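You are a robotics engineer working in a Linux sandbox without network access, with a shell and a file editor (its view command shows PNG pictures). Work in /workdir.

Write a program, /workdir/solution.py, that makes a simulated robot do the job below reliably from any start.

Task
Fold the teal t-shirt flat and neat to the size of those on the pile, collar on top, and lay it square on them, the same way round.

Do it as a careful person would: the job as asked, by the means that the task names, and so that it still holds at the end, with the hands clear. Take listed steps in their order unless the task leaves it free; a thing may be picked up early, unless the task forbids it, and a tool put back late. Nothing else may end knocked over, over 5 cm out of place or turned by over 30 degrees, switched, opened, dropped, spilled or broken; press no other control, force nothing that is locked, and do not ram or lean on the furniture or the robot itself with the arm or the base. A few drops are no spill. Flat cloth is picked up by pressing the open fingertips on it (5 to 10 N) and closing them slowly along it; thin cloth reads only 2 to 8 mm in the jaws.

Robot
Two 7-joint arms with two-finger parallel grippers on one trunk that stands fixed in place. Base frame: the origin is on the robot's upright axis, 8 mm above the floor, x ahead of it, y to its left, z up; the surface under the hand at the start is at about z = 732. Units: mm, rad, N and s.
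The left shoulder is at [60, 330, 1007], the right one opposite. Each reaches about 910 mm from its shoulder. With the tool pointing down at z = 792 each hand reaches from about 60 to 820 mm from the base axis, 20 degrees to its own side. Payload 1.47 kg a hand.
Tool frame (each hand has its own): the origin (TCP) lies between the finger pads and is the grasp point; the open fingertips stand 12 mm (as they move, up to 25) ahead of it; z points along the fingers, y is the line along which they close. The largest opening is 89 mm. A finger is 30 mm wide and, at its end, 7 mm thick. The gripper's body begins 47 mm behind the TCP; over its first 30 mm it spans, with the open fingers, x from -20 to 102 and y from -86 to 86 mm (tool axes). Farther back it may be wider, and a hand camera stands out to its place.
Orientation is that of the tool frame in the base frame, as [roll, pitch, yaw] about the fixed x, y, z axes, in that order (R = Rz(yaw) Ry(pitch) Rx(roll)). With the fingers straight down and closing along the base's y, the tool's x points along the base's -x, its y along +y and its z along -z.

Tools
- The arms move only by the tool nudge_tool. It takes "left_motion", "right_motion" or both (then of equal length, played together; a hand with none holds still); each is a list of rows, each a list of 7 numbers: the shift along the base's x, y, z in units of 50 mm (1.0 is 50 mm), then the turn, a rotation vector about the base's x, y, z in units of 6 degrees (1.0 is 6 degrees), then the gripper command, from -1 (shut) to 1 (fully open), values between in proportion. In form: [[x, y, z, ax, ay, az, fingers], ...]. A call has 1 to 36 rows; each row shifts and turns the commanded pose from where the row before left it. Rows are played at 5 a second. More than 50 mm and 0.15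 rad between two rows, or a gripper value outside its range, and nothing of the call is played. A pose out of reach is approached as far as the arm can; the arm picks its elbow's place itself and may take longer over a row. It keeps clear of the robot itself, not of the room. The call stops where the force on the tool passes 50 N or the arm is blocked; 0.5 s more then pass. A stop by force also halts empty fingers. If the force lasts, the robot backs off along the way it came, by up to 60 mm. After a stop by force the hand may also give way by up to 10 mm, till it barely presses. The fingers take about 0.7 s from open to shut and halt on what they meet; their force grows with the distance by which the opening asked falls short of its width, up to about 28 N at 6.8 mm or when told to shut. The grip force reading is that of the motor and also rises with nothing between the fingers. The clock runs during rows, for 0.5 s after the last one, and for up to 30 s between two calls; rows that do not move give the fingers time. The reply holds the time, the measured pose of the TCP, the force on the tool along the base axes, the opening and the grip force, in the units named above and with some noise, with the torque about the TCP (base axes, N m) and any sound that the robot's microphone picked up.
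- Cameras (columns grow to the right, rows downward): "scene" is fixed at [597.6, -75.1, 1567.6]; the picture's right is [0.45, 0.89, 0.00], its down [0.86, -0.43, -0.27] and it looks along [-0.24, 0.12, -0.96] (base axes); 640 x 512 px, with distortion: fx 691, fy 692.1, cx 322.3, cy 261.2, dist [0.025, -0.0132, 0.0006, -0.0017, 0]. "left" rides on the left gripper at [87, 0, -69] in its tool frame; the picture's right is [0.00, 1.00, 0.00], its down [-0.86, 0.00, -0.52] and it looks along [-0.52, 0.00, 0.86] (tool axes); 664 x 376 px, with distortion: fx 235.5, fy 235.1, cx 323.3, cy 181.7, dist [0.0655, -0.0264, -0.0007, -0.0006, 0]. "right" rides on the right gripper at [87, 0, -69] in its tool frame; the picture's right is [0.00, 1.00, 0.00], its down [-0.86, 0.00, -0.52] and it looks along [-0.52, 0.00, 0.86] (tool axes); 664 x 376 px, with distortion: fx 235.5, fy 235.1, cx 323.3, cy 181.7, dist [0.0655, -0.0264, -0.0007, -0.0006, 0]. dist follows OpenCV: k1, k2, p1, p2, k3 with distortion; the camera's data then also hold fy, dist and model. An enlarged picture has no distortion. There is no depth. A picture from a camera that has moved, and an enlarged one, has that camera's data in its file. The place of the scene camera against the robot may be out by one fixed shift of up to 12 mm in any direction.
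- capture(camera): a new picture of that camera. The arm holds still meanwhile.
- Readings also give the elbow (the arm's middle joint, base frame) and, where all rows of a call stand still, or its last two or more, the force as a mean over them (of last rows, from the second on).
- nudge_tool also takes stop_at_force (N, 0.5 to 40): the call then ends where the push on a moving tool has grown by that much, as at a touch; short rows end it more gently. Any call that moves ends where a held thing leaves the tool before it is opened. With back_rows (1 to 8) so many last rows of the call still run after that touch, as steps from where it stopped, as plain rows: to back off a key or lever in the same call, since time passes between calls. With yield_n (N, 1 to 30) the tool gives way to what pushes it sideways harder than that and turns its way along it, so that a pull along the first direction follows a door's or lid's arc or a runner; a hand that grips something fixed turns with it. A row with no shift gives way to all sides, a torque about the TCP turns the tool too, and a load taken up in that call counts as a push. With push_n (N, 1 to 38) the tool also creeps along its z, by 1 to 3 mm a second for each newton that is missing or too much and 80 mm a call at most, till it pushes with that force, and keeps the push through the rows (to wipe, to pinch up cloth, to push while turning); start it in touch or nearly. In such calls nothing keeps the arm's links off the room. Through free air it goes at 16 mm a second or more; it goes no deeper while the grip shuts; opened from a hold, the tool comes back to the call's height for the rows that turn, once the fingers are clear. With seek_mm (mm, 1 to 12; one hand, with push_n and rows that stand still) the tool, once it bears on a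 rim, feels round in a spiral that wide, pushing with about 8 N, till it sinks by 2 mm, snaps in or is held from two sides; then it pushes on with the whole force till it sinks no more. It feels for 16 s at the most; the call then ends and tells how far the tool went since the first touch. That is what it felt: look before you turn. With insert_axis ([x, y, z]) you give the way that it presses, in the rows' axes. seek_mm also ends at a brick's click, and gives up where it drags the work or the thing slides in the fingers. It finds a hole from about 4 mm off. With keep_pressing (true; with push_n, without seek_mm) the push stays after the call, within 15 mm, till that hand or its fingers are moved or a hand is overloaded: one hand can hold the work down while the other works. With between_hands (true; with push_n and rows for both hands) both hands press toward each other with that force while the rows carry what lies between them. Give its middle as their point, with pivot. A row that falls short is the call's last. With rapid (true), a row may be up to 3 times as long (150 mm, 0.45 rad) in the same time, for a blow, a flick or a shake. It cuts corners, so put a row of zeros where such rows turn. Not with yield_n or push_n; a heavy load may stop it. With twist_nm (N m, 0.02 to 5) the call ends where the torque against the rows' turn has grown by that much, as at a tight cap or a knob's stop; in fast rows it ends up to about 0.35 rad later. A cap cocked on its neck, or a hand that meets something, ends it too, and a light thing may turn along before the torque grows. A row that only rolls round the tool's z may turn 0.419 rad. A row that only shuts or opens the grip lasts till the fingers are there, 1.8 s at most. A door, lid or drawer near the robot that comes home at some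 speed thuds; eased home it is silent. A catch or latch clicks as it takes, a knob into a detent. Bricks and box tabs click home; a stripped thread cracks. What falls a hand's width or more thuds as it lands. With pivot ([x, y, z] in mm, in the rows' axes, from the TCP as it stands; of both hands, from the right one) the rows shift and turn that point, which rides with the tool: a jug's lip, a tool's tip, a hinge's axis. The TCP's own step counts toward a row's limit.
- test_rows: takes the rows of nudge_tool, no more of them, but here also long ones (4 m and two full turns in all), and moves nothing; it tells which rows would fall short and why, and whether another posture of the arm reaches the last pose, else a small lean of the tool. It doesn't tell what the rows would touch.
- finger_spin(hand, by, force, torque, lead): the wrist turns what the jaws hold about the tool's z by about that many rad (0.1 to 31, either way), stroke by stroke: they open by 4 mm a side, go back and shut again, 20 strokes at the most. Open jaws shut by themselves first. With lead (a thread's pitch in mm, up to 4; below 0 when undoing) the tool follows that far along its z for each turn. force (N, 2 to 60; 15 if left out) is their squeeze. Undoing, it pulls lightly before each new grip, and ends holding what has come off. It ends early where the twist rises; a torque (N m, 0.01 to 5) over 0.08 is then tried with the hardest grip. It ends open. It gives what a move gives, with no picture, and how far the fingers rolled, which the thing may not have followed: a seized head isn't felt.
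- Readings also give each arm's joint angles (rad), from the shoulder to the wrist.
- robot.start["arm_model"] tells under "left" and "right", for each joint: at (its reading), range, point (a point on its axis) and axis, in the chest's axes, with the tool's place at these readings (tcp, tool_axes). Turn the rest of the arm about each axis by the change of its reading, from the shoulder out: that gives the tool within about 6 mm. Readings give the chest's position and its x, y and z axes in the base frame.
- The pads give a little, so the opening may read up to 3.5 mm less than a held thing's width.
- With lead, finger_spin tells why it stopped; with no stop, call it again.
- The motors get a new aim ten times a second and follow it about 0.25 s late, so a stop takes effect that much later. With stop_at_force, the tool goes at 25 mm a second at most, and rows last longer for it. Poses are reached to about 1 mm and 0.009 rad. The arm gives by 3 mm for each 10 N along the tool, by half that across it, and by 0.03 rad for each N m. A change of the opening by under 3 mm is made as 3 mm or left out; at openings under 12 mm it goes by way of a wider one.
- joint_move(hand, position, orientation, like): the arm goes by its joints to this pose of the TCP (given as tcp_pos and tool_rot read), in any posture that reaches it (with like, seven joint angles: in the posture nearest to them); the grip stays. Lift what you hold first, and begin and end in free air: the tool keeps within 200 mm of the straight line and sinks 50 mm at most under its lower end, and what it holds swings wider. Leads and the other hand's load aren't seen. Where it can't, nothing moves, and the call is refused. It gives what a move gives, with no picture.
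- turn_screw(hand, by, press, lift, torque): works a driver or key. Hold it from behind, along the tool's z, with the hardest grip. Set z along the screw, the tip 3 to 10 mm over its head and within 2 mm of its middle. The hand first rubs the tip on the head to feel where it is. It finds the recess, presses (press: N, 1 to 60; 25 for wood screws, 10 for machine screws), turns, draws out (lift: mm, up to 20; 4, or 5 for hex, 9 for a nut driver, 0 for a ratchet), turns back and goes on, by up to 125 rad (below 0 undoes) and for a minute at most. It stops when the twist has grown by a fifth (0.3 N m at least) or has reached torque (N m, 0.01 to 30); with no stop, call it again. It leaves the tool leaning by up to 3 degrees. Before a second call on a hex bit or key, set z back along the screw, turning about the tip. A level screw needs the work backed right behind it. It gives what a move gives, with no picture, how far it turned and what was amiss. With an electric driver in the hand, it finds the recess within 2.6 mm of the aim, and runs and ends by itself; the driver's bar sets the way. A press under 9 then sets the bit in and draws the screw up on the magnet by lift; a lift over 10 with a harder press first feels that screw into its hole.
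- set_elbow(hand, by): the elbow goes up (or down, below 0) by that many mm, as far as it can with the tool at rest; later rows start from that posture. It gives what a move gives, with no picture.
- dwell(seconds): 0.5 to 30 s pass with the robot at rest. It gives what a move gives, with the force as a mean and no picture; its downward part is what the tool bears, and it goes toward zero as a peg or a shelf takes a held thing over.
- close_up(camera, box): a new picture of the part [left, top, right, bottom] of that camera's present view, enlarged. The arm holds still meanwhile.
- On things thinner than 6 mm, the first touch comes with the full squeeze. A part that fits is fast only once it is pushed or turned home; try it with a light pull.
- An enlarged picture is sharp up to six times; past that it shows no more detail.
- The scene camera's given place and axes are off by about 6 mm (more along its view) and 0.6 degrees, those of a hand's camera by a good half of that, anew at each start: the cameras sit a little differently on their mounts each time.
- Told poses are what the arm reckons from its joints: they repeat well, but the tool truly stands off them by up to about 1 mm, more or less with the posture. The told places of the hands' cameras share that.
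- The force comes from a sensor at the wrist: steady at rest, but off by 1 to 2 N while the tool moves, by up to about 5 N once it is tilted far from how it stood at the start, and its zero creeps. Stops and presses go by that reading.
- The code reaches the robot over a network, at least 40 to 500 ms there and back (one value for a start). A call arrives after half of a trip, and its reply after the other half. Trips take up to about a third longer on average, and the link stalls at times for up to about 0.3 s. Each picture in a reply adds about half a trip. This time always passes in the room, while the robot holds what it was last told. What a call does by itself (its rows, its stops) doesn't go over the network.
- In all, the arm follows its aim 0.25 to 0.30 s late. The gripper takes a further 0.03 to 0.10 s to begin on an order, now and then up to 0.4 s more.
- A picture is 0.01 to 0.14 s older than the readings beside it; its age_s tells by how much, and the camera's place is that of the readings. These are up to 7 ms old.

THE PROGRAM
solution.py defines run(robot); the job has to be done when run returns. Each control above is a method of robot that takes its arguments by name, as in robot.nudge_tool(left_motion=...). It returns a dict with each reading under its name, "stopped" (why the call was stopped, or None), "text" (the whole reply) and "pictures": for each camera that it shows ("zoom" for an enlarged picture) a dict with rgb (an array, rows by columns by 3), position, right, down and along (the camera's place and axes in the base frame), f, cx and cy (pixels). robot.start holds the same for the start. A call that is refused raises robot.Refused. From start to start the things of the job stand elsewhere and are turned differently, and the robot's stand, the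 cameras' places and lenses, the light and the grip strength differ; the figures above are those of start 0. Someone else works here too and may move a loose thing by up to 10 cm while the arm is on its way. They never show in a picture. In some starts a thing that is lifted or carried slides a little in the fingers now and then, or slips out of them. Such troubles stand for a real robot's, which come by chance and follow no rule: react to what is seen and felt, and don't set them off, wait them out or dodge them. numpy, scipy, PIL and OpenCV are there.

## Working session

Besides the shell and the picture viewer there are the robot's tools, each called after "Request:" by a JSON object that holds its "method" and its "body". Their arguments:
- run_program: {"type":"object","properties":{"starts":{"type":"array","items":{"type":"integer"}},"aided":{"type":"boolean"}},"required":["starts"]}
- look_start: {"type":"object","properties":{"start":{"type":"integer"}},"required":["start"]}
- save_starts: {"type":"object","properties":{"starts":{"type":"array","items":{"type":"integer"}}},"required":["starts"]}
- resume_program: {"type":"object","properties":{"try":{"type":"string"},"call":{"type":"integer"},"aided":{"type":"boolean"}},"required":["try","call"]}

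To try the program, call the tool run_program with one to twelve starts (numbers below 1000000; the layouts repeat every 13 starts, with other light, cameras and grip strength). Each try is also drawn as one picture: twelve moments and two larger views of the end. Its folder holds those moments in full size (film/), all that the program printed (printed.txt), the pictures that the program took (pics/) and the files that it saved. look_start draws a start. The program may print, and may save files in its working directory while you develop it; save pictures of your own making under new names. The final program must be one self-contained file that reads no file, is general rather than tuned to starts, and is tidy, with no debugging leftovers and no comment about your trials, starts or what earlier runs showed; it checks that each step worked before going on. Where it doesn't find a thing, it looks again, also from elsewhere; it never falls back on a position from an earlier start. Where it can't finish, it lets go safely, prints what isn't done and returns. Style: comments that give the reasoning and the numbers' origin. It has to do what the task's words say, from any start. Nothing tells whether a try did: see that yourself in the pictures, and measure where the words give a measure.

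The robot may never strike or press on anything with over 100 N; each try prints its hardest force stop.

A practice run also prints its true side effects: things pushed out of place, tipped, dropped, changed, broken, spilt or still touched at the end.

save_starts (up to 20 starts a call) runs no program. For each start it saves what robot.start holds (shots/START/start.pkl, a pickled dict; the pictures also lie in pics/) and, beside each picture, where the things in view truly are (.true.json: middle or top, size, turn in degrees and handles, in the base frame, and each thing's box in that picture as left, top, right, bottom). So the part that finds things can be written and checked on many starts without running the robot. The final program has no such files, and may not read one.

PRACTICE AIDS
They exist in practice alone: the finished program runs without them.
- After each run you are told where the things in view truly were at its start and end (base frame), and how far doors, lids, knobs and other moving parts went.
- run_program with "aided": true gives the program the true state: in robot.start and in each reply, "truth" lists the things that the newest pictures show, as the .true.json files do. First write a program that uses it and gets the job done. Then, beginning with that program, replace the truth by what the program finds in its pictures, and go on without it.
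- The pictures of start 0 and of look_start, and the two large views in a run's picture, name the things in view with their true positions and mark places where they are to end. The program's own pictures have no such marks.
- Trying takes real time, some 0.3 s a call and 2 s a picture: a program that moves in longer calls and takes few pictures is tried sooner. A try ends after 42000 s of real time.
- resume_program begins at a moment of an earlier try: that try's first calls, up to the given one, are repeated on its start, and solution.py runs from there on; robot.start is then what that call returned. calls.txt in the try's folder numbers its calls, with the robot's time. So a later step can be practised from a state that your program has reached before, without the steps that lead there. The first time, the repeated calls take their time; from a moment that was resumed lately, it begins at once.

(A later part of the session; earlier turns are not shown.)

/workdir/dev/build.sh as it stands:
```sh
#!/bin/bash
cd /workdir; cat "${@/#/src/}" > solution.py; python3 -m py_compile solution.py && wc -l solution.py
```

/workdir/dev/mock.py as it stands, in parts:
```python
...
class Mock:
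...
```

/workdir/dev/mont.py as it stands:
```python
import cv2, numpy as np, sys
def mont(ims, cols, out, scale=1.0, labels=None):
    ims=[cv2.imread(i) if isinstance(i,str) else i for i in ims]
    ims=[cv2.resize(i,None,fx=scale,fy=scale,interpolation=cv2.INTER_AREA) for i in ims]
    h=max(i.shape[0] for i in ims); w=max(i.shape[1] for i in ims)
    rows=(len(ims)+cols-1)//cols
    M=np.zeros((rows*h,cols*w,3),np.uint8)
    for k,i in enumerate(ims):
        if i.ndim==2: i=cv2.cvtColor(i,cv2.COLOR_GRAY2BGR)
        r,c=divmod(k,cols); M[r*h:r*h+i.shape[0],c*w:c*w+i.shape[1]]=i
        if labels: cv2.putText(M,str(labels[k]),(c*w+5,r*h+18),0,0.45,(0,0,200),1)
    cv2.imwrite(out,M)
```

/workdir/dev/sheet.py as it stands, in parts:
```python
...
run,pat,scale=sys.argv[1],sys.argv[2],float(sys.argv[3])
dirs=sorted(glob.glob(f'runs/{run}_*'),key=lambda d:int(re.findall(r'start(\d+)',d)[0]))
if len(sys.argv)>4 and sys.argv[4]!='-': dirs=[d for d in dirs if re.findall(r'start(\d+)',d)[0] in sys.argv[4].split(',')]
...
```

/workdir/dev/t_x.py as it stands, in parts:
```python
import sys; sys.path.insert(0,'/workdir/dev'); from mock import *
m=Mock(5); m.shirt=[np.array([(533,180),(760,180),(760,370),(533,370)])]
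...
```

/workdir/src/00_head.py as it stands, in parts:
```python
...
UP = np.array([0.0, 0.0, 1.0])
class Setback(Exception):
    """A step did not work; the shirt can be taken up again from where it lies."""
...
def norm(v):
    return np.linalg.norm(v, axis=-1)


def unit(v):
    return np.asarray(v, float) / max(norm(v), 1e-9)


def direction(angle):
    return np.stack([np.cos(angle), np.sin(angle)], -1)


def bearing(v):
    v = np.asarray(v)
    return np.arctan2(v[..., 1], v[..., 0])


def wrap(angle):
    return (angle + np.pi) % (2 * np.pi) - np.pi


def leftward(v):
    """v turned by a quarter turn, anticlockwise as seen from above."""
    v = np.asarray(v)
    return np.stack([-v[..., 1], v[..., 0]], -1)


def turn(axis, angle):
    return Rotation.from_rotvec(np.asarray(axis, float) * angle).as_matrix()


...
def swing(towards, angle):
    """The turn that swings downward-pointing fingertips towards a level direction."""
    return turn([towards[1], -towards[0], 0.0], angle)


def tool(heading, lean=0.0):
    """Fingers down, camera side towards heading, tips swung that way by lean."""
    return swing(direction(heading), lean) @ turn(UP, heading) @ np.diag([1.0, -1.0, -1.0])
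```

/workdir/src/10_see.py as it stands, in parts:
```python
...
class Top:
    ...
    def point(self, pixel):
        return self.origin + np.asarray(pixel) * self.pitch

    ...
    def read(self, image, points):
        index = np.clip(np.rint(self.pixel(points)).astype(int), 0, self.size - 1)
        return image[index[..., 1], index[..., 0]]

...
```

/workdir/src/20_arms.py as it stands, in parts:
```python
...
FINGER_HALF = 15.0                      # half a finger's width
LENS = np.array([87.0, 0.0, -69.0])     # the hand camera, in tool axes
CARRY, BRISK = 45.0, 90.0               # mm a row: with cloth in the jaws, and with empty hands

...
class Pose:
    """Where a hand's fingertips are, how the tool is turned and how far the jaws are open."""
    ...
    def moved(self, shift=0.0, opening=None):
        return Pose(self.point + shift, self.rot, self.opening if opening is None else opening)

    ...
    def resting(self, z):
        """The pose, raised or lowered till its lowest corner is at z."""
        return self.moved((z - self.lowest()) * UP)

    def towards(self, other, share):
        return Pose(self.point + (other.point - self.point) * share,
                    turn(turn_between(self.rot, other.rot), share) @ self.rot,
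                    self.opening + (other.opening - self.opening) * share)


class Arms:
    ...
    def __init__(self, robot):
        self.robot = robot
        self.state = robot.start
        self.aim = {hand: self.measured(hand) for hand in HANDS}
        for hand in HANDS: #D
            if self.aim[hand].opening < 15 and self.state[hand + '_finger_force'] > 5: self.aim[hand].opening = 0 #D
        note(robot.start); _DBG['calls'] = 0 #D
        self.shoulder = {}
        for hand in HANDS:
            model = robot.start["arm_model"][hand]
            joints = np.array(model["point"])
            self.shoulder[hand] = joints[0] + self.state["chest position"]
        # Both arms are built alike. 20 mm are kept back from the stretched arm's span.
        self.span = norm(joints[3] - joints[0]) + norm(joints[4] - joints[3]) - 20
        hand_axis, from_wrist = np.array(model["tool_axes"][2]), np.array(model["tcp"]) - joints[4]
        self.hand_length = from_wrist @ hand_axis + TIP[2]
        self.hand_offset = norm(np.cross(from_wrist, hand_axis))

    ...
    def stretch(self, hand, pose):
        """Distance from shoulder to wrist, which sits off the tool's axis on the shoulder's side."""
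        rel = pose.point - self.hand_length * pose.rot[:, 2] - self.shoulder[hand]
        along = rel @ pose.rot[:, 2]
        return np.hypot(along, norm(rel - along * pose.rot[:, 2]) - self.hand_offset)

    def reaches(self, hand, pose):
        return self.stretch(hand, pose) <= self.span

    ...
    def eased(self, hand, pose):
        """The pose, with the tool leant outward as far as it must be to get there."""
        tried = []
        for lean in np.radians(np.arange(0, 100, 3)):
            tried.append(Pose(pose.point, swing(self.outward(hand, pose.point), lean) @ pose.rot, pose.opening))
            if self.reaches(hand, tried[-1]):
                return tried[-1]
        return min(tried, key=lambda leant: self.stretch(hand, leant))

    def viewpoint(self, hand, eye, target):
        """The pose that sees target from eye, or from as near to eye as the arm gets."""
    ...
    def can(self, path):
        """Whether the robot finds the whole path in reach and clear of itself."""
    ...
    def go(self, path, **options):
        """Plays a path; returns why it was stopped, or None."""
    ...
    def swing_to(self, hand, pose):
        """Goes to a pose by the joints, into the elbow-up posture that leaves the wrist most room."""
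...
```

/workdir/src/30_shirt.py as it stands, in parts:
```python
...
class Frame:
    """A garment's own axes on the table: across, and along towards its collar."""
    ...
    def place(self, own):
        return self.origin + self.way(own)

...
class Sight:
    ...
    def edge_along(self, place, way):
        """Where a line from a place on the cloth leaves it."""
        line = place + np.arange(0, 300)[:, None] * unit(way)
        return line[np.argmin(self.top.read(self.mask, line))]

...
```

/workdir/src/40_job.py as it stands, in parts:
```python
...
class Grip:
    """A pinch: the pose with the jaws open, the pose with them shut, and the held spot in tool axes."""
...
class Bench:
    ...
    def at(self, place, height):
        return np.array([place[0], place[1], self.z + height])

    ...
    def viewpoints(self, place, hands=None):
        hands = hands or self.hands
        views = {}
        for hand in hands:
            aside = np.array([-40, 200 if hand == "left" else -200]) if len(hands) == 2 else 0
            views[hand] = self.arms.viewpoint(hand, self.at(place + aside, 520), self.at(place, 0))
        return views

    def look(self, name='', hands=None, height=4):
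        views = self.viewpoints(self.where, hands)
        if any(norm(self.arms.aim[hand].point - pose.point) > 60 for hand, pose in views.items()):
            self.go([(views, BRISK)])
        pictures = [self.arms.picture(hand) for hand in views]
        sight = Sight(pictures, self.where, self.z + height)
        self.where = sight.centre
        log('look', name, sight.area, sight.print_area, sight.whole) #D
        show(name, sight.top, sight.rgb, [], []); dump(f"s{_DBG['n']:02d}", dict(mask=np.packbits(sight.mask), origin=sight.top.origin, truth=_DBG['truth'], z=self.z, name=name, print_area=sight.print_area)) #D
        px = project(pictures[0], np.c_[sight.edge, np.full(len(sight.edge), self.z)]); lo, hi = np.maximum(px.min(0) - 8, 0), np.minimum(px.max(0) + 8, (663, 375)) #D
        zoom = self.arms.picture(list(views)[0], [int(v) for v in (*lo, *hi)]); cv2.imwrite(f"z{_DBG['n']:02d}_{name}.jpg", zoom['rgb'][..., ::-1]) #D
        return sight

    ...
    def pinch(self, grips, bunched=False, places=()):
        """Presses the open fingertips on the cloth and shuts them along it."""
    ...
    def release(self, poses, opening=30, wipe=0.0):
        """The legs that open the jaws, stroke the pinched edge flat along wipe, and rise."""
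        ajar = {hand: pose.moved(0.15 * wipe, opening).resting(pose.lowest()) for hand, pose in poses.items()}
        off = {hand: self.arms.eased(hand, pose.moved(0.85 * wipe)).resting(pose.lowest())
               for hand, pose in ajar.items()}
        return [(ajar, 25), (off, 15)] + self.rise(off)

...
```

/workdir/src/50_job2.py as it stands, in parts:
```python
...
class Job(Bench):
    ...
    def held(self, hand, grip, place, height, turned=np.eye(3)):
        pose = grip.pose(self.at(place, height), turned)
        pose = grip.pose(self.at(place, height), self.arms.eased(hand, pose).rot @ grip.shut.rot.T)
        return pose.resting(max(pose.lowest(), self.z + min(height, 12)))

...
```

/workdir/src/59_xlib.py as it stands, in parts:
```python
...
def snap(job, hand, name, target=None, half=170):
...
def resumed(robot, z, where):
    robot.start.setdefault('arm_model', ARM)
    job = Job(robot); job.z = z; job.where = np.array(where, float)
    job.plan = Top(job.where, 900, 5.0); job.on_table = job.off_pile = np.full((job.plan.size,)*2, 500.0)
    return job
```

```bash
cd /workdir && cat > dev/z.py <<'E'
import sys,glob,re,os; sys.path.insert(0,'/workdir/dev')
from mont import *
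# z.py 'run dir glob' regex scale cols
fs=[f for d in sorted(glob.glob('/workdir/runs/'+sys.argv[1]),key=lambda d:(d.split('/')[-1][:3],int(re.findall(r'start(\d+)',d)[0]))) for f in sorted(glob.glob(d+'/z*.jpg')) if re.search(sys.argv[2],os.path.basename(f))]
mont(fs,int(sys.argv[4]),'/workdir/view/o.png',float(sys.argv[3]),[f.split('/')[-2].replace('start','')+' '+os.path.basename(f)[1:-4] for f in fs])
E
python3 dev/z.py '007_*' . 0.9 3; cut -c1-200 runs/007_start5/log.txt | grep -v truth; head -3 runs/007_start5/calls.txt; tail -3 runs/007_start5/calls.txt
```

```text
[ 1066   0.0 c0] ['stopped', 'text', 'time', 'left_tcp_pos', 'left_tool_rot', 'left_contact_force', 'left_wrist_torque', 'left_gripper_width', 'left_finger_force', 'left_joint angles', 'left_elbow', '
[ 1076 178.5 c2]   l 17 [352, 274, 733] w 2.1 F [-2.8  0.3  9.8] q [-0.  -0.1  0.2  2.9  0.   0.3 -1.4]
[ 1076 178.5 c2]   r 17 [420, -330, 1131] w 88.9 F [-0.3  0.2  0.5] q [ 0.3 -0.6 -0.2  2.2 -0.1  1.3  0.1]
[ 1076 178.5 c2] fold {'left': ('across', 179, 0.0, 0.06)}
[ 1098 182.4 c4]   l 16 [710, 275, 762] w 2.1 F [-0.5  0.2  0.6] q [-0.   0.9  0.1  1.2 -0.1  1.1 -1.4]
[ 1098 182.4 c4] held [True]
[ 1110 185.4 c5]   l 12 [492, 281, 1133] w 88.9 F [-0.2  0.3 -0.7] q [-0.1 -0.4  0.1  2.   0.1  1.2 -0. ]
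[ 1111 187.2 c6]   l 2 [596, 280, 1137] w 88.9 F [-0.7  0.4  0.1] q [-0.1 -0.1  0.1  1.6  0.   1.2 -0. ]
[ 1112 187.2 c7] look half 52960.0 0.0 True
[ 1112 187.2 c8] edge [445, 275]
[ 1121 191.4 c10]   r 12 [455, 278, 752] w 38.7 F [-0.3  0.  -0.3] q [ 0.9  1.1  0.2  0.9 -0.2  1.  -0.5]
[ 1121 191.4 c10]   l 12 [421, 626, 1131] w 88.9 F [-0.5  0.3  0.4] q [-0.4 -0.3 -0.2  1.9 -0.1  1.2  0.1]
[ 1133 193.3 c11]   r 5 [457, 279, 736] w 38.7 F [-0.3 -0.3  1.6] q [ 0.9  1.1  0.2  0.9 -0.2  1.  -0.5]
[ 1133 193.3 c11]    ! stopped in row 5 (right hand): the force on the tool changed by as much as was asked
[ 1147 195.1 c12]   r 6 [474, 278, 737] w 3.9 F [-0.7  0.   3.4] q [ 0.9  1.2  0.2  0.8 -0.1  1.1 -0.6]
[ 1157 196.3 c13]   r 8 [492, 276, 792] w 3.9 F [ 0.2  0.  -0.2] q [ 0.9  1.3  0.2  0.4 -0.1  1.3 -0.6] SHORT [-53, 118, -201] 0.3
[ 1157 196.3 c13]    ! right hand out of reach, approached as far as the arm can: row 3 (row 3: the arm is stretched; short by 43.0 mm and 0.0 rad)
[ 1174 198.6 c14]   r 7 [604, 51, 998] w 3.6 F [ 0.2 -0.1  0.3] q [ 0.6  0.6 -0.   1.1  0.   1.4 -0.1]
[ 1174 198.6 c14]   l 7 [477, 285, 981] w 88.9 F [-0.6  0.3  0.6] q [ 0.2 -0.4 -0.6  2.7  1.3  1.  -0.9]
[ 1188 200.3 c17]   r 5 [603, -1, 998] w 3.6 F [-0.8  0.3 -0.3] q [ 0.7  0.5 -0.2  1.2  0.   1.4  0.9]
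[ 1229 205.0 c21]   r 19 [443, -365, 788] w 3.1 F [0.2 0.4 0.1] q [ 0.5 -0.  -0.6  2.6 -0.2  0.6  1.6]
[ 1239 207.8 c22]   r 11 [480, -348, 1135] w 88.9 F [-0.5 -0.2  0.7] q [ 0.9 -0.6 -0.6  2.  -0.4  1.4  0.4]
[ 1240 207.8 c23] look placed 44860.0 0.0 False
[ 1242 209.8 c25]   r 5 [402, -222, 922] w 88.9 F [-0.3  1.2  2.3] q [ 0.9 -0.4 -0.   2.7 -1.1  1.1  0.8]
1 3.6 s joint_move
2 7.1 s joint_move
3 7.2 s capture
121 209.8 s nudge_tool
122 209.8 s capture
123 209.9 s close_up
```

View /workdir/view/o.png

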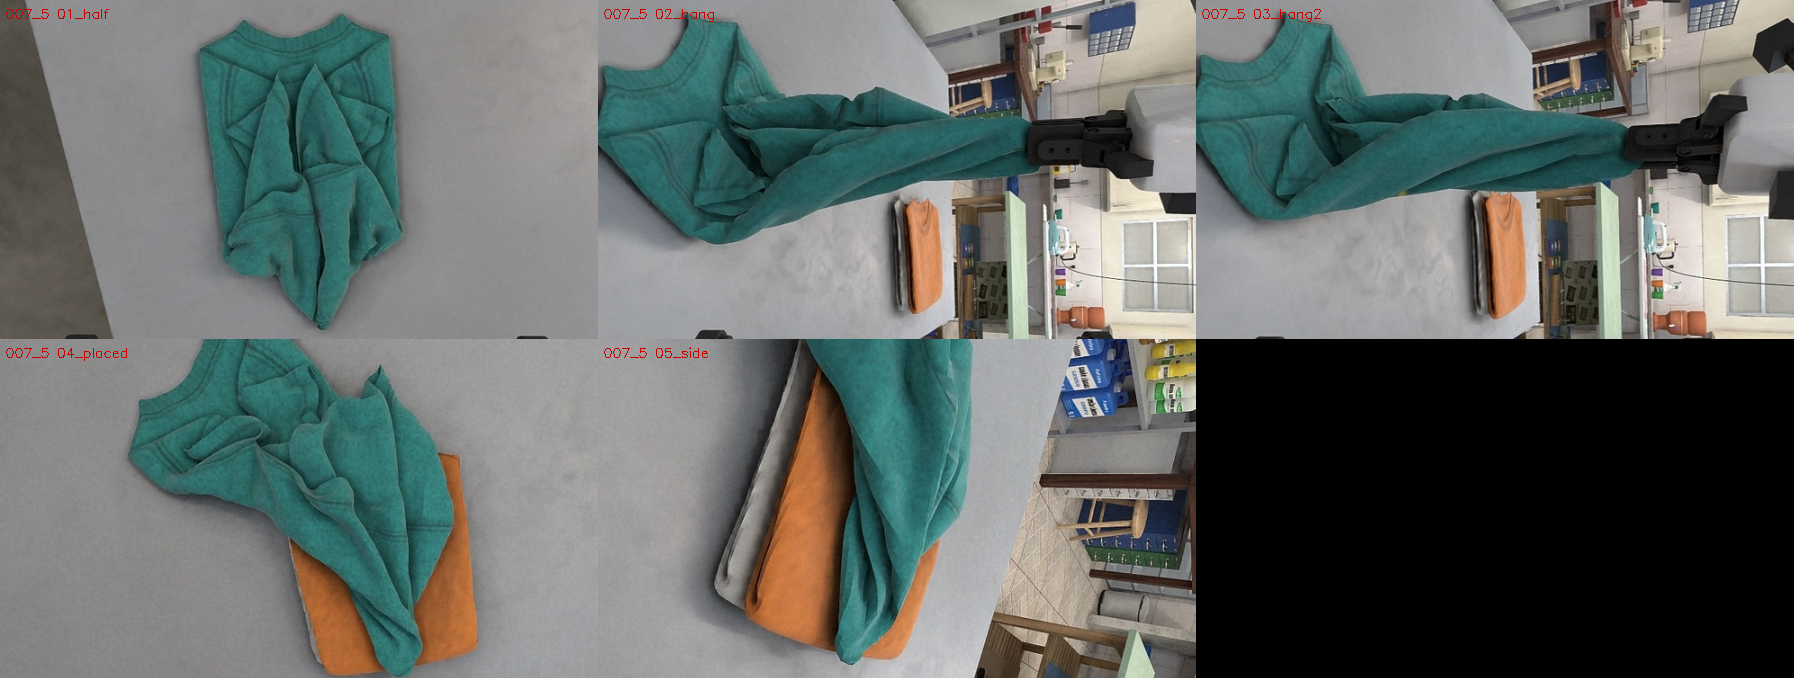

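```bash
cd /workdir
cat > src/60_x.py <<'E'
def run(robot):
    job = resumed(robot, 731.3, (545, 0)); arms = job.arms
    for h, p in job.viewpoints(job.where).items(): arms.swing_to(h, p)
    global log
    keep = log
    for line in (90, 45, 10):
      for hl, hr in ((0, 0), (90, -90), (-90, 90), (-45, 45), (45, -45), (-90, -90), (0, -90), (90, 90)):
        out = []
        for sig in (0, 12, 24, 36):
            L = direction(np.radians(line))
            def ok(d):
                poses = {h: Pose(job.at(np.array([520, 0]) + s * d / 2 * L, 40), swing(-s * L, np.radians(sig)) @ tool(np.radians(hd + line - 90)), 35) for h, s, hd in (('left', 1, hl), ('right', -1, hr))}
                far = {h: p.moved(np.array([0, s * 120, 50])) for (h, p), s in zip(poses.items(), (1, -1))}
                return arms.can([(far, 40), (poses, 40)])
            texts = []
            log = lambda *a: texts.append(a[-1])
            lo, hi = 20, 340
            for _ in range(6):
                m = (lo + hi) / 2
                if ok(m): hi = m
                else: lo = m
            out.append(hi)
        log = keep
        log(line, hl, hr, out, texts[-1][:200] if texts else '')
E
dev/build.sh 00_head.py 05_dbg.py 10_see.py 20_arms.py 30_shirt.py 40_job.py 50_job2.py 59_xlib.py 60_x.py
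```

```text
971 solution.py
```

Request:
{"method": "run_program", "body": {"starts": [5], "aided": true}}

```text
start 5: the program ran to its end; ended at 36 s after 578 calls; force stops 0; side effects: none; picture: runs/008_start5/film.png
truly, at the start (base frame, mm): teal t-shirt middle [573.0, -106.0, 757.0], its own corners (two of the hem, then the upper outer ends) [[589.0, -116.0, 732.0], [568.0, -53.0, 732.0], [554.0, -13.0, 736.0], [622.0, -192.0, 732.0]], the middle of its top edge [597.0, 6.0, 733.0], 24% lying open; folded orange t-shirt middle [534.0, -350.0, 762.0], turned -83.0 degrees; folded white t-shirt middle [545.0, -343.0, 741.0], turned -85.0 degrees
truly, at the end (base frame, mm): teal t-shirt middle [573.0, -106.0, 757.0], its own corners (two of the hem, then the upper outer ends) [[589.0, -116.0, 732.0], [568.0, -53.0, 732.0], [554.0, -13.0, 736.0], [622.0, -192.0, 732.0]], the middle of its top edge [597.0, 6.0, 733.0], 24% lying open; folded orange t-shirt middle [534.0, -350.0, 762.0], turned -83.0 degrees
```

```bash
cd /workdir && cut -c1-260 runs/008_start5/log.txt
```

```text
[    2   3.7 c1]   jm left [ 0.2 -0.6 -0.   2.2  0.4  1.  -0.1]
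[    4   7.2 c2]   jm right [ 0.2 -0.6 -0.   2.2  0.4  1.  -0.2]
[    9   7.2 c26] 90 0 0 [65.0, 25.0, 25.0, 25.0] 
[   14   7.2 c50] 90 90 -90 [80.0, 25.0, 25.0, 25.0] 
[   19   7.2 c74] 90 -90 90 [60.0, 25.0, 25.0, 25.0] 
[   24   7.2 c98] 90 -45 45 [60.0, 25.0, 25.0, 25.0] 
[   29   7.2 c122] 90 45 -45 [80.0, 25.0, 25.0, 25.0] 
[   36   7.2 c146] 90 -90 -90 [60.0, 25.0, 25.0, 25.0] 
[   41   7.2 c170] 90 0 -90 [80.0, 25.0, 25.0, 25.0] 
[   47   7.2 c194] 90 90 90 [60.0, 25.0, 25.0, 25.0] 
[   52   7.2 c218] 45 0 0 [70.0, 25.0, 25.0, 25.0] 
[   57   7.2 c242] 45 90 -90 [65.0, 25.0, 25.0, 25.0] 
[   63   7.2 c266] 45 -90 90 [70.0, 25.0, 25.0, 25.0] 
[   68   7.2 c290] 45 -45 45 [70.0, 25.0, 25.0, 25.0] 
[   73   7.2 c314] 45 45 -45 [65.0, 25.0, 25.0, 25.0] 
[   79   7.2 c338] 45 -90 -90 [70.0, 25.0, 25.0, 25.0] 
[   84   7.2 c362] 45 0 -90 [85.0, 25.0, 25.0, 25.0] 
[   89   7.2 c386] 45 90 90 [65.0, 25.0, 25.0, 25.0] 
[   98   7.2 c410] 10 0 0 [75.0, 25.0, 25.0, 340] left hand would fall short: row 1, 2 (row 1: the arm is stretched; short by 83.0 mm and 0.297 rad; no clear posture reaches the last pose from here)
right hand would fall short: row 2 (row 2: joint 2,
[  108   7.2 c434] 10 90 -90 [90.0, 25.0, 25.0, 340] left hand would fall short: row 1, 2 (row 1: the arm is stretched; short by 77.0 mm and 0.227 rad; no clear posture reaches the last pose from here)
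right hand would fall short: row 1, 2 (row 1: the a
[  119   7.2 c458] 10 -90 90 [75.0, 25.0, 25.0, 340] left hand would fall short: row 1, 2 (row 1: the arm is stretched; short by 99.0 mm and 0.663 rad; no clear posture reaches the last pose from here)
[  127   7.2 c482] 10 -45 45 [75.0, 25.0, 25.0, 340] left hand would fall short: row 1, 2 (row 1: the arm is stretched; short by 89.0 mm and 0.436 rad; no clear posture reaches the last pose from here)
[  136   7.2 c506] 10 45 -45 [85.0, 25.0, 25.0, 340] left hand would fall short: row 1, 2 (row 1: the arm is stretched; short by 79.0 mm and 0.209 rad; no clear posture reaches the last pose from here)
right hand would fall short: row 1, 2 (row 1: the a
[  147   7.2 c530] 10 -90 -90 [75.0, 25.0, 25.0, 340] left hand would fall short: row 1, 2 (row 1: the arm is stretched; short by 99.0 mm and 0.646 rad; no clear posture reaches the last pose from here)
right hand would fall short: row 1, 2 (row 1: the a
[  157   7.2 c554] 10 0 -90 [85.0, 25.0, 25.0, 340] left hand would fall short: row 1, 2 (row 1: the arm is stretched; short by 82.0 mm and 0.279 rad; no clear posture reaches the last pose from here)
right hand would fall short: row 1, 2 (row 1: the a
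[  164   7.2 c578] 10 90 90 [90.0, 25.0, 25.0, 340] left hand would fall short: row 1, 2 (row 1: the arm is stretched; short by 78.0 mm and 0.227 rad; no clear posture reaches the last pose from here)
```

```bash
cd /workdir
python3 - <<'E'
s=open('src/20_arms.py').read()
s=s.replace('''CARRY, BRISK = 45.0, 90.0 ''','''# Balls that enclose the fingers, the gripper, the wrist and the camera: x, y, z from the tips, and radius.
HAND_SHAPE = np.array([(0, 12, -15, 20), (0, -12, -15, 20), (0, 25, -48, 26), (0, -25, -48, 26),
                       (0, 40, -88, 34), (0, -40, -88, 34), (0, 22, -130, 44), (0, -22, -130, 44),
                       (0, 0, -180, 46), (0, 0, -230, 50), (0, 0, -280, 56),
                       (94, 0, -110, 34), (58, 0, -155, 22)], float)
CARRY, BRISK = 45.0, 90.0 ''')
s=s.replace('''    def towards(self''','''    def gap(self, other):
        """Clear distance between two hands; the robot's own check leaves out grippers and cameras."""
        mine, theirs = (pose.point + HAND_SHAPE[:, :3] @ pose.rot.T for pose in (self, other))
        return np.min(norm(mine[:, None] - theirs) - HAND_SHAPE[:, 3:] - HAND_SHAPE[:, 3])

    def towards(self''')
s=s.replace('''        tried = []
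        for lean in np.radians(np.arange(0, 100, 3)):
            tried.append(Pose(pose.point, swing(self.outward(hand, pose.point), lean) @ pose.rot, pose.opening))
            if self.reaches(hand, tried[-1]):
                return tried[-1]
        return min(tried, key=lambda leant: self.stretch(hand, leant))
''','''        step = swing(self.outward(hand, pose.point), np.radians(3))
        while not self.reaches(hand, pose):
            leant = Pose(pose.point, step @ pose.rot, pose.opening)
            if self.wrist_height(leant) < self.floor or self.stretch(hand, leant) > self.stretch(hand, pose):
                break
            pose = leant
        return pose
''')
s=s.replace('''    def reaches(self, hand, pose):
''','''    def wrist_height(self, pose):
        return pose.point[2] - self.hand_length * pose.rot[2, 2] - self.hand_offset * norm(pose.rot[:2, 2])

    def reaches(self, hand, pose):
''')
s=s.replace('''        self.shoulder = {}
''','''        self.floor = 870.0  # the least height for a wrist's middle; set when the table has been felt
        self.shoulder = {}
''')
open('src/20_arms.py','w').write(s)
s=open('src/59_xlib.py').read()
s=s.replace("    return job\n","    job.arms.floor = z + 105\n    return job\n")
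s+='''
def options(job, hand, place, across, opening, slack=0.0, sweep=False, height=0):
    arms = job.arms; found = []
    outward = bearing(arms.outward(hand, place))
    for flip in (0, np.pi):
        for off in np.linspace(-slack, slack, 7 if slack else 1):
            heading = wrap(bearing(leftward(across)) + flip + off - outward)
            if abs(heading) > 2.3: continue
            for lean in np.radians(np.arange(-18, 49, 6)):
                rot = tool(outward + heading, lean)
                ahead = 0.7 * FINGER_HALF * np.clip(lean / 0.35, -1, 1) * direction(outward + heading)
                shut = Pose(job.at(place + ahead, 0), rot, 0).resting(job.z + height)
                travel = sweep * opening / 2 * rot[:, 1] * np.sign(rot[:2, 1] @ across)
                start = shut.moved(-travel, opening).resting(job.z + height)
                if arms.reaches(hand, start):
                    found.append(Grip(start, shut, job.at(place, height), abs(lean) + abs(off) + 0.05 * abs(heading)))
    return sorted(found, key=lambda g: g.strain)

def plan(job, opts, route):
    """route(hand, grip) -> poses"""
    arms = job.arms; good = {}
    for hand in opts:
        good[hand] = []
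        for g in opts[hand][:40]:
            poses = [g.start] + route(hand, g)
            if all(arms.stretch(hand, p) < arms.span + 12 for p in poses): good[hand].append((g, poses))
    import itertools
    for combo in sorted(itertools.product(*good.values()), key=lambda c: sum(g.strain for g, _ in c)):
        if len(combo) == 1 or all(a.gap(b) > 8 for a, b in zip(combo[0][1], combo[1][1])):
            log('plan', [(round(float(g.strain), 2), np.degrees(bearing(g.shut.rot[:, 0])).round(), np.degrees(np.arccos(-g.shut.rot[2, 2])).round()) for g, _ in combo])
            return {h: c[0] for h, c in zip(good, combo)}, [{h: c[1][k] for h, c in zip(good, combo)} for k in range(1, len(combo[0][1]))]
    raise Setback(f'no plan {[len(v) for v in opts.values()]} {[len(v) for v in good.values()]}')

def fold2(job, opts, line, way, top, end, tilt, wipe):
    def route(hand, g):
        r = (line - g.place) @ way
        return [job.held(hand, g, g.place + 2 * r * s * way, h * top + (1 - h) * end * (s > 0.5), swing(-way, tilt * min(1, 2 * s)))
                for s, h in ((0.03, 0.35), (0.12, 0.8), (0.3, 1), (0.7, 1), (0.92, 0.5), (1, 0))]
    grips, poses = plan(job, opts, route)
    job.pinch(grips)
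    path = [(p, 35) for p in poses]
    job.arms.can(path); job.go(path)
    job.go(job.release(poses[-1], 24, np.append(wipe * way, 0)))

def side(job, hand, name, place, way, height=10):
    job.go([({hand: job.arms.viewpoint(hand, job.at(place + 230 * unit(way), 230 + height), job.at(place, height))}, BRISK)])
    snap(job, hand, name, job.at(place, height), 140)
    job.go([(job.viewpoints(place), BRISK)])

'''
open('src/59_xlib.py','w').write(s)
E
cat > src/60_x.py <<'E'
def run(robot):
    job = resumed(robot, 731.3, (445, 275)); arms = job.arms
    try:
        X = np.array([1.0, 0])
        opts = {'left': options(job, 'left', np.array([722.0, 350]), -X, 38, 0.8, True), 'right': options(job, 'right', np.array([720.0, 202]), -X, 38, 0.8, True)}
        fold2(job, opts, np.array([533.0, 275]), -X, 70, 16, 0.0, 35)
        sight = job.look('half', None, 10)
        corner = sight.edge[np.argmax(sight.edge @ unit((1, -1)))]
        inward = unit((-1, 1))
        log('corner', corner)
        pile = Frame((534, -350), np.radians(7))
        ways = [(corner + (25, -25), 30), (corner + (90, -130), 40), (pile.place((-230, 170)), 50), (pile.place((-120, 125)), 75), (pile.place((0, 0)), 75), (pile.place((70, -88)), 60), (pile.place((82, -102)), 50)]
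        def route(hand, g):
            out, last, a = [], g.place, bearing(-inward)
            for p, h in ways:
                a += wrap(bearing(p - last) - a) * (1 - np.exp(-norm(p - last) / 170)); last = p
                out.append(job.held(hand, g, p, h, turn(UP, a - bearing(-inward))))
            return out
        grips, poses = plan(job, {'right': options(job, 'right', corner + 16 * inward, leftward(inward), 48, 1.5)}, route)
        job.pinch(grips, bunched=True)
        job.go([(p, 35) for p in poses[:3]] + [({'left': arms.viewpoint('left', job.at((480, 250), 330), job.at((600, 0), 0))}, BRISK)])
        snap(job, 'left', 'drag1', job.at((620, 20), 0))
        job.go([(p, 30) for p in poses[3:5]] + [({'left': arms.viewpoint('left', job.at((560, 50), 330), job.at((600, -250), 0))}, BRISK)])
        snap(job, 'left', 'drag2', job.at((600, -250), 0))
        job.where = pile.origin
        job.go([(p, 30) for p in poses[5:]] + job.release(poses[-1], 30, np.zeros(3)))
        job.look('placed', ('right',), 55)
        snap(job, 'left', 'side', job.at(pile.origin, 50), 130)
    except Exception as e:
        import traceback; log(traceback.format_exc()); print(repr(e))
E
cat > dev/bx.sh <<'E'
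cd /workdir; dev/build.sh 00_head.py 05_dbg.py 10_see.py 20_arms.py 30_shirt.py 40_job.py 50_job2.py 59_xlib.py 60_x.py
cd /tmp/m; rm -f log.txt; python3 /workdir/dev/t_x.py $@; grep -vE " ! $|truth|\]   [lr] " log.txt | cut -c1-170
E
cat > dev/t_x.py <<'E'
import sys; sys.path.insert(0,'/workdir/dev'); from mock import *
a,b=map(float,sys.argv[1:3])
m=Mock(5); m.shirt=[np.array([(a,180),(b,180),(b,370),(a,370)])]; m.placed=[m.pile*0.9+0.1*m.pile.mean(0)]
S.run(m)
E
bash dev/bx.sh 310 535
```

```text
1042 solution.py
[    0   0.0 c0] plan [(0.08, np.float64(90.0), np.float64(0.0)), (1.64, np.float64(44.0), np.float64(48.0))]
[    0   9.2 c7] look half 41652.0 0.0 True
[    0   9.2 c8] corner [533, 185]
[    0   9.2 c8] plan [(0.08, np.float64(135.0), np.float64(0.0))]
[    0  22.6 c20] look placed 32748.0 0.0 True
```

Request:
{"method": "resume_program", "body": {"try": "006_start5", "call": 96, "aided": true}}

```text
start 5: the program ran to its end; ended at 212 s after 23 calls; force stops 0; side effects: none; picture: runs/009_start5/film.png
truly, at the start (base frame, mm): teal t-shirt middle [573.0, -106.0, 757.0], its own corners (two of the hem, then the upper outer ends) [[589.0, -116.0, 732.0], [568.0, -53.0, 732.0], [554.0, -13.0, 736.0], [622.0, -192.0, 732.0]], the middle of its top edge [597.0, 6.0, 733.0], 24% lying open; folded orange t-shirt middle [534.0, -350.0, 762.0], turned -83.0 degrees; folded white t-shirt middle [545.0, -343.0, 741.0], turned -85.0 degrees
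truly, at the end (base frame, mm): teal t-shirt middle [506.0, -343.0, 782.0], its own corners (two of the hem, then the upper outer ends) [[416.0, -256.0, 773.0], [578.0, -224.0, 742.0], [551.0, -338.0, 778.0], [452.0, -381.0, 788.0]], the middle of its top edge [474.0, -256.0, 766.0], 29% lying open; folded orange t-shirt middle [534.0, -350.0, 762.0], turned -83.0 degrees; folded white t-shirt middle [545.0, -343.0, 741.0], turned -85.0 degrees
```

```bash
cd /workdir; python3 dev/z.py '009_*' . 0.9 3; cut -c1-200 runs/009_start5/log.txt | grep -v truth
```

```text
[    0 174.4 c0] plan [(0.08, np.float64(90.0), np.float64(0.0)), (1.64, np.float64(44.0), np.float64(48.0))]
[   19 178.8 c2]   l 18 [725, 351, 736] w 4.4 F [ 1.8 -0.2  7.1] q [-0.2  0.9  0.3  1.3 -0.3  1.   1.7]
[   19 178.8 c2]   r 18 [730, 209, 747] w 3.6 F [ 1.7 -1.2  5.6] q [ 0.6  1.3  0.2  1.  -0.1  0.  -0.2]
[   65 183.3 c4]   l 15 [345, 351, 747] w 3.6 F [1.  0.1 3.1] q [-0.4 -0.2  0.4  2.9  0.2  0.4  1.4]
[   65 183.3 c4]   r 15 [353, 209, 758] w 3.6 F [1.5 0.3 2.9] q [ 1.5  0.7 -0.3  2.2  0.5 -0.6  0.1]
[   80 187.0 c5]   l 10 [364, 413, 1147] w 88.4 F [-0.6  0.1  0.3] q [-0.1 -0.8 -0.3  2.2  0.1  1.4  0.1]
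[   80 187.0 c5]   r 10 [379, 79, 1127] w 88.9 F [ 1.  -0.3  0.6] q [ 2.8  0.7 -2.3  2.1  1.   1.1 -0.6]
[   81 187.0 c7] look half 36772.0 0.0 True
[   81 187.0 c8] corner [497, 171]
[   81 187.0 c8] plan [(0.07, np.float64(135.0), np.float64(0.0))]
[   91 190.8 c10]   r 9 [485, 183, 750] w 48.1 F [-0.3 -0.1 -0.2] q [ 1.3  1.1 -0.8  1.2  0.7  1.1 -1.8]
[   91 190.8 c10]   l 9 [421, 631, 1132] w 88.4 F [-0.2  0.4  0.2] q [-0.2 -0.3 -0.4  1.9 -0.1  1.2  0.1]
[  105 192.6 c11]   r 5 [486, 184, 737] w 48.1 F [-0.3  0.2  2.1] q [ 1.4  1.1 -0.8  1.2  0.8  1.1 -1.8] SHORT [0.28 1.89 8.19] 0.01
[  105 192.6 c11]    ! stopped in row 5 (right hand): the force on the tool changed by as much as was asked
[  196 200.1 c12]   r 6 [486, 182, 739] w 8.3 F [1.1 0.9 5.6] q [ 1.3  1.1 -0.8  1.2  0.8  1.1 -1.8]
[  245 204.2 c13]   r 17 [674, -102, 780] w 7.5 F [-0.1 -0.1  0. ] q [ 0.9  1.  -0.9  1.3  0.8  1.2 -2.2]
[  245 204.2 c13]   l 17 [463, 186, 953] w 88.4 F [-0.2  0.2  0.3] q [ 1.  -0.7 -0.7  2.9  0.8  0.1 -0.6]
[  295 208.1 c16]   r 15 [533, -351, 805] w 7.3 F [ 0.   0.5 -0.2] q [ 1.2  0.7 -1.3  2.1  0.8  1.  -1.8]
[  295 208.1 c16]   l 15 [525, -10, 954] w 88.4 F [-0.7  0.4  0.3] q [ 2.2 -0.6 -1.5  2.4  0.8 -0.  -0.8]
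[  335 212.0 c19]   r 14 [479, -349, 1134] w 88.9 F [-0.3 -0.2  0.8] q [ 1.6  1.  -2.4  2.   0.9  1.7 -0.7]
[  336 212.0 c20] look placed 34412.0 40.0 True
```

View /workdir/view/o.png

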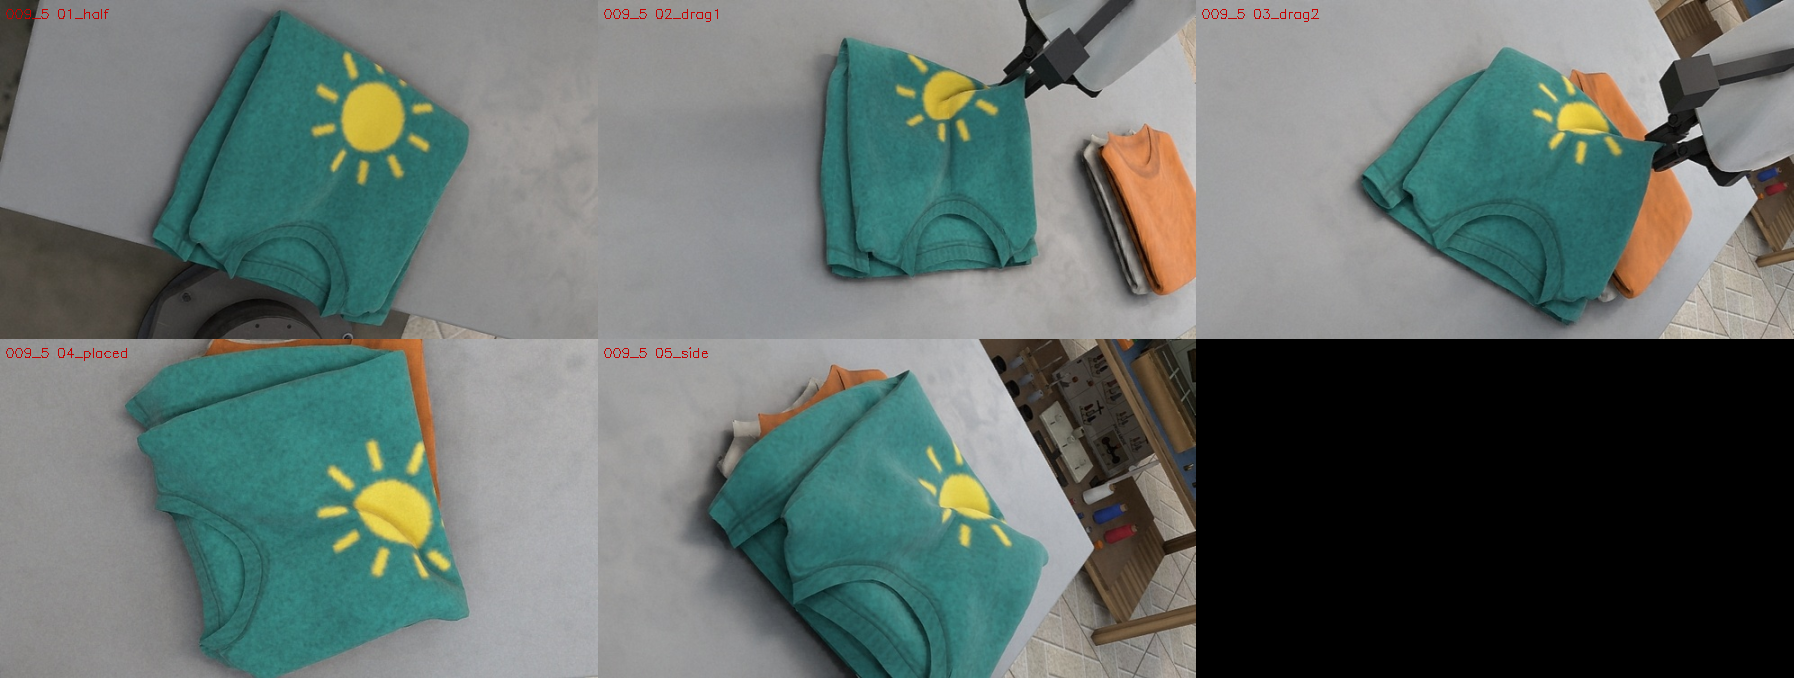

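```bash
cd /workdir && grep truth runs/009_start5/log.txt | cut -c1-420; sed -n 102,106p runs/009_start5/calls.txt
cat > src/60_x.py <<'E'
def run(robot):
    job = resumed(robot, 731.3, (420, 275)); arms = job.arms
    try:
        X = np.array([1.0, 0])
        sight = job.look('half', None, 10)
        edge = sight.edge_along(sight.centre, X)
        log('edge', edge)
        pile = Frame((534, -350), np.radians(7))
        a1 = pile.angle - np.pi
        ways = [(edge + (10, 0), 25, 0), (edge + (90, -50), 30, -0.6), (edge + (190, -160), 30, -1.0), (pile.place((-190, 250)), 30, -1.5), (pile.place((-60, 230)), 50, -2.2), (pile.place((0, 150)), 80, a1),
                (pile.place((0, 80)), 80, a1), (pile.place((0, 0)), 75, a1), (pile.place((0, -85)), 60, a1), (pile.place((0, -95)), 50, a1)]
        def route(hand, g):
            return [job.held(hand, g, p, h, turn(UP, a)) for p, h, a in ways]
        grips, poses = plan(job, {'right': options(job, 'right', edge - 26 * X, -X, 36, 0, True)}, route)
        job.pinch(grips, bunched=True)
        job.go([(p, 40) for p in poses[:4]] + [({'left': arms.viewpoint('left', job.at((560, 200), 330), job.at((700, -50), 0))}, BRISK)])
        snap(job, 'left', 'drag1', job.at((700, -50), 0))
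        job.go([(p, 30) for p in poses[4:7]] + [({'left': arms.viewpoint('left', job.at((560, 50), 330), job.at((650, -250), 0))}, BRISK)])
        snap(job, 'left', 'drag2', job.at((680, -270), 0))
        job.where = pile.origin
        job.go([(p, 30) for p in poses[7:]] + job.release(poses[-1], 30, np.zeros(3)))
        job.look('placed', ('right',), 55)
        snap(job, 'left', 'side', job.at(pile.origin, 50), 150)
    except Exception as e:
        import traceback; log(traceback.format_exc()); print(repr(e))
E
sed -i 's/px.min(0) - 8, 0), np.minimum(px.max(0) + 8,/px.min(0) - 20, 0), np.minimum(px.max(0) + 20,/; s/np.full(len(sight.edge), self.z)\]/np.full(len(sight.edge), self.z + height)]/' src/40_job.py
bash dev/bx.sh 290 503
```

```text
[   81 187.0 c7] truth half {'centre': [413.0, 272.0, 743.0], 'corners': [[302.0, 167.0, 737.0], [502.0, 169.0, 746.0], [513.0, 367.0, 749.0], [309.0, 393.0, 739.0]], 'top_z': 766.0, 'own_corners': [[301.0, 211.0, 734.0], [309.0, 375.0, 745.0], [429.0, 315.0, 740.0], [429.0, 202.0, 745.0]], 'lies_open': 0.32, 'neck': [311.0, 277.0, 739.0]}
[  248 204.2 c15] truth drag1 {'centre': [616.0, -18.0, 751.0], 'corners': [[498.0, -110.0, 735.0], [685.0, -123.0, 789.0], [727.0, 55.0, 748.0], [528.0, 116.0, 739.0]], 'top_z': 809.0, 'own_corners': [[503.0, -72.0, 737.0], [525.0, 98.0, 745.0], [635.0, 19.0, 739.0], [627.0, -77.0, 766.0]], 'lies_open': 0.29, 'neck': [518.0, -7.0, 738.0]}
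[  299 208.1 c18] truth drag2 {'centre': [572.0, -254.0, 771.0], 'corners': [[435.0, -220.0, 733.0], [523.0, -370.0, 814.0], [688.0, -310.0, 755.0], [633.0, -111.0, 740.0]], 'top_z': 833.0, 'own_corners': [[467.0, -201.0, 737.0], [615.0, -118.0, 744.0], [616.0, -241.0, 768.0], [528.0, -295.0, 794.0]], 'lies_open': 0.27, 'neck': [523.0, -180.0, 738.0]}
[  336 212.0 c20] truth placed {'centre': [506.0, -343.0, 782.0], 'corners': [[389.0, -275.0, 743.0], [434.0, -458.0, 786.0], [617.0, -412.0, 786.0], [594.0, -212.0, 751.0]], 'top_z': 813.0, 'own_corners': [[416.0, -256.0, 773.0], [578.0, -224.0, 742.0], [551.0, -338.0, 778.0], [452.0, -381.0, 788.0]], 'lies_open': 0.29, 'neck': [474.0, -256.0, 766.0]}
[  337 212.0 c23] truth side {'centre': [506.0, -343.0, 782.0], 'corners': [[389.0, -275.0, 743.0], [434.0, -458.0, 786.0], [617.0, -412.0, 786.0], [594.0, -212.0, 751.0]], 'top_z': 813.0, 'own_corners': [[416.0, -256.0, 773.0], [578.0, -224.0, 742.0], [551.0, -338.0, 778.0], [452.0, -381.0, 788.0]], 'lies_open': 0.29, 'neck': [474.0, -256.0, 766.0]}
102 187.0 s capture
103 187.1 s capture
104 187.3 s close_up
105 187.4 s test_rows
106 190.8 s nudge_tool
1037 solution.py
[    0   2.4 c3] look half 39696.0 0.0 True
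[    0   2.4 c4] edge [503, 275]
[    0   2.4 c4] plan [(0.34, np.float64(90.0), np.float64(18.0))]
[    0  18.0 c16] look placed 32748.0 0.0 True
```

Request:
{"method": "resume_program", "body": {"try": "009_start5", "call": 104, "aided": true}}

```text
start 5: the program ran to its end; ended at 210 s after 18 calls; force stops 0; side effects: none; picture: runs/010_start5/film.png
truly, at the start (base frame, mm): teal t-shirt middle [573.0, -106.0, 757.0], its own corners (two of the hem, then the upper outer ends) [[589.0, -116.0, 732.0], [568.0, -53.0, 732.0], [554.0, -13.0, 736.0], [622.0, -192.0, 732.0]], the middle of its top edge [597.0, 6.0, 733.0], 24% lying open; folded orange t-shirt middle [534.0, -350.0, 762.0], turned -83.0 degrees; folded white t-shirt middle [545.0, -343.0, 741.0], turned -85.0 degrees
truly, at the end (base frame, mm): teal t-shirt middle [558.0, -327.0, 778.0], its own corners (two of the hem, then the upper outer ends) [[707.0, -206.0, 738.0], [739.0, -363.0, 742.0], [495.0, -393.0, 789.0], [618.0, -254.0, 778.0]], the middle of its top edge [529.0, -366.0, 778.0], 40% lying open; folded orange t-shirt middle [534.0, -350.0, 762.0], turned -83.0 degrees; folded white t-shirt middle [545.0, -343.0, 741.0], turned -85.0 degrees
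```

```bash
cd /workdir; python3 dev/z.py '010_*' . 0.9 3; cut -c1-200 runs/010_start5/log.txt | grep -v truth;  grep truth runs/010_start5/log.txt | tail -1
```

```text
[   82 187.3 c2] look half 37156.0 0.0 True
[   82 187.3 c3] edge [416, 281]
[   82 187.3 c3] plan [(0.02, np.float64(90.0), np.float64(0.0))]
[   92 190.8 c5]   r 8 [407, 281, 751] w 35.6 F [ 0.  -0.1  0. ] q [ 1.4  1.2 -0.9  0.9  0.9  1.3 -0.8]
[   92 190.8 c5]   l 8 [421, 632, 1131] w 88.4 F [-0.1  0.3  0.3] q [-0.2 -0.3 -0.4  1.9 -0.1  1.2  0.1]
[  107 192.5 c6]   r 5 [408, 282, 739] w 35.6 F [-0.3 -0.5  2.1] q [ 1.4  1.3 -0.8  0.9  0.8  1.3 -0.8] SHORT [0.27 0.92 8.64] 0.0
[  107 192.5 c6]    ! stopped in row 5 (right hand): the force on the tool changed by as much as was asked
[  126 194.3 c7]   r 6 [391, 281, 739] w 3.6 F [ 1.6 -0.6  4.7] q [ 1.5  1.2 -0.9  1.   0.8  1.2 -0.8]
[  198 201.3 c8]   r 26 [759, -133, 761] w 3.1 F [-0.4  0.4  0.4] q [ 0.7  1.3 -1.   0.9  1.   1.2 -0.1]
[  198 201.3 c8]   l 26 [550, 140, 949] w 88.4 F [-0.3  0.2  0.4] q [ 1.7 -0.7 -1.2  2.6  1.  -0.2 -1. ]
[  248 205.5 c11]   r 17 [613, -342, 810] w 3.1 F [ 0.5  0.5 -0.8] q [ 1.   1.  -1.4  1.8  1.1  1.3  0.8]
[  248 205.5 c11]   l 17 [540, -9, 950] w 88.4 F [-0.2  0.6  0.2] q [ 2.3 -0.7 -1.5  2.4  0.8 -0.3 -1. ]
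[  293 210.1 c14]   r 17 [480, -350, 1134] w 88.9 F [-0.1  0.1  0.9] q [ 1.9  0.7 -2.4  2.   0.6  1.4 -0.5]
[  293 210.1 c15] look placed 50708.0 0.0 True
[  295 210.1 c18] truth side {'centre': [558.0, -327.0, 778.0], 'corners': [[437.0, -337.0, 794.0], [469.0, -439.0, 794.0], [741.0, -383.0, 742.0], [689.0, -164.0, 733.0]], 'top_z': 857.0, 'own_corners': [[707.0, -206.0, 738.0], [739.0, -363.0, 742.0], [495.0, -393.0, 789.0], [618.0, -254.0, 778.0]], 'lies_open': 0.4, 'neck': [529.0, -366.0, 778.0]}
```

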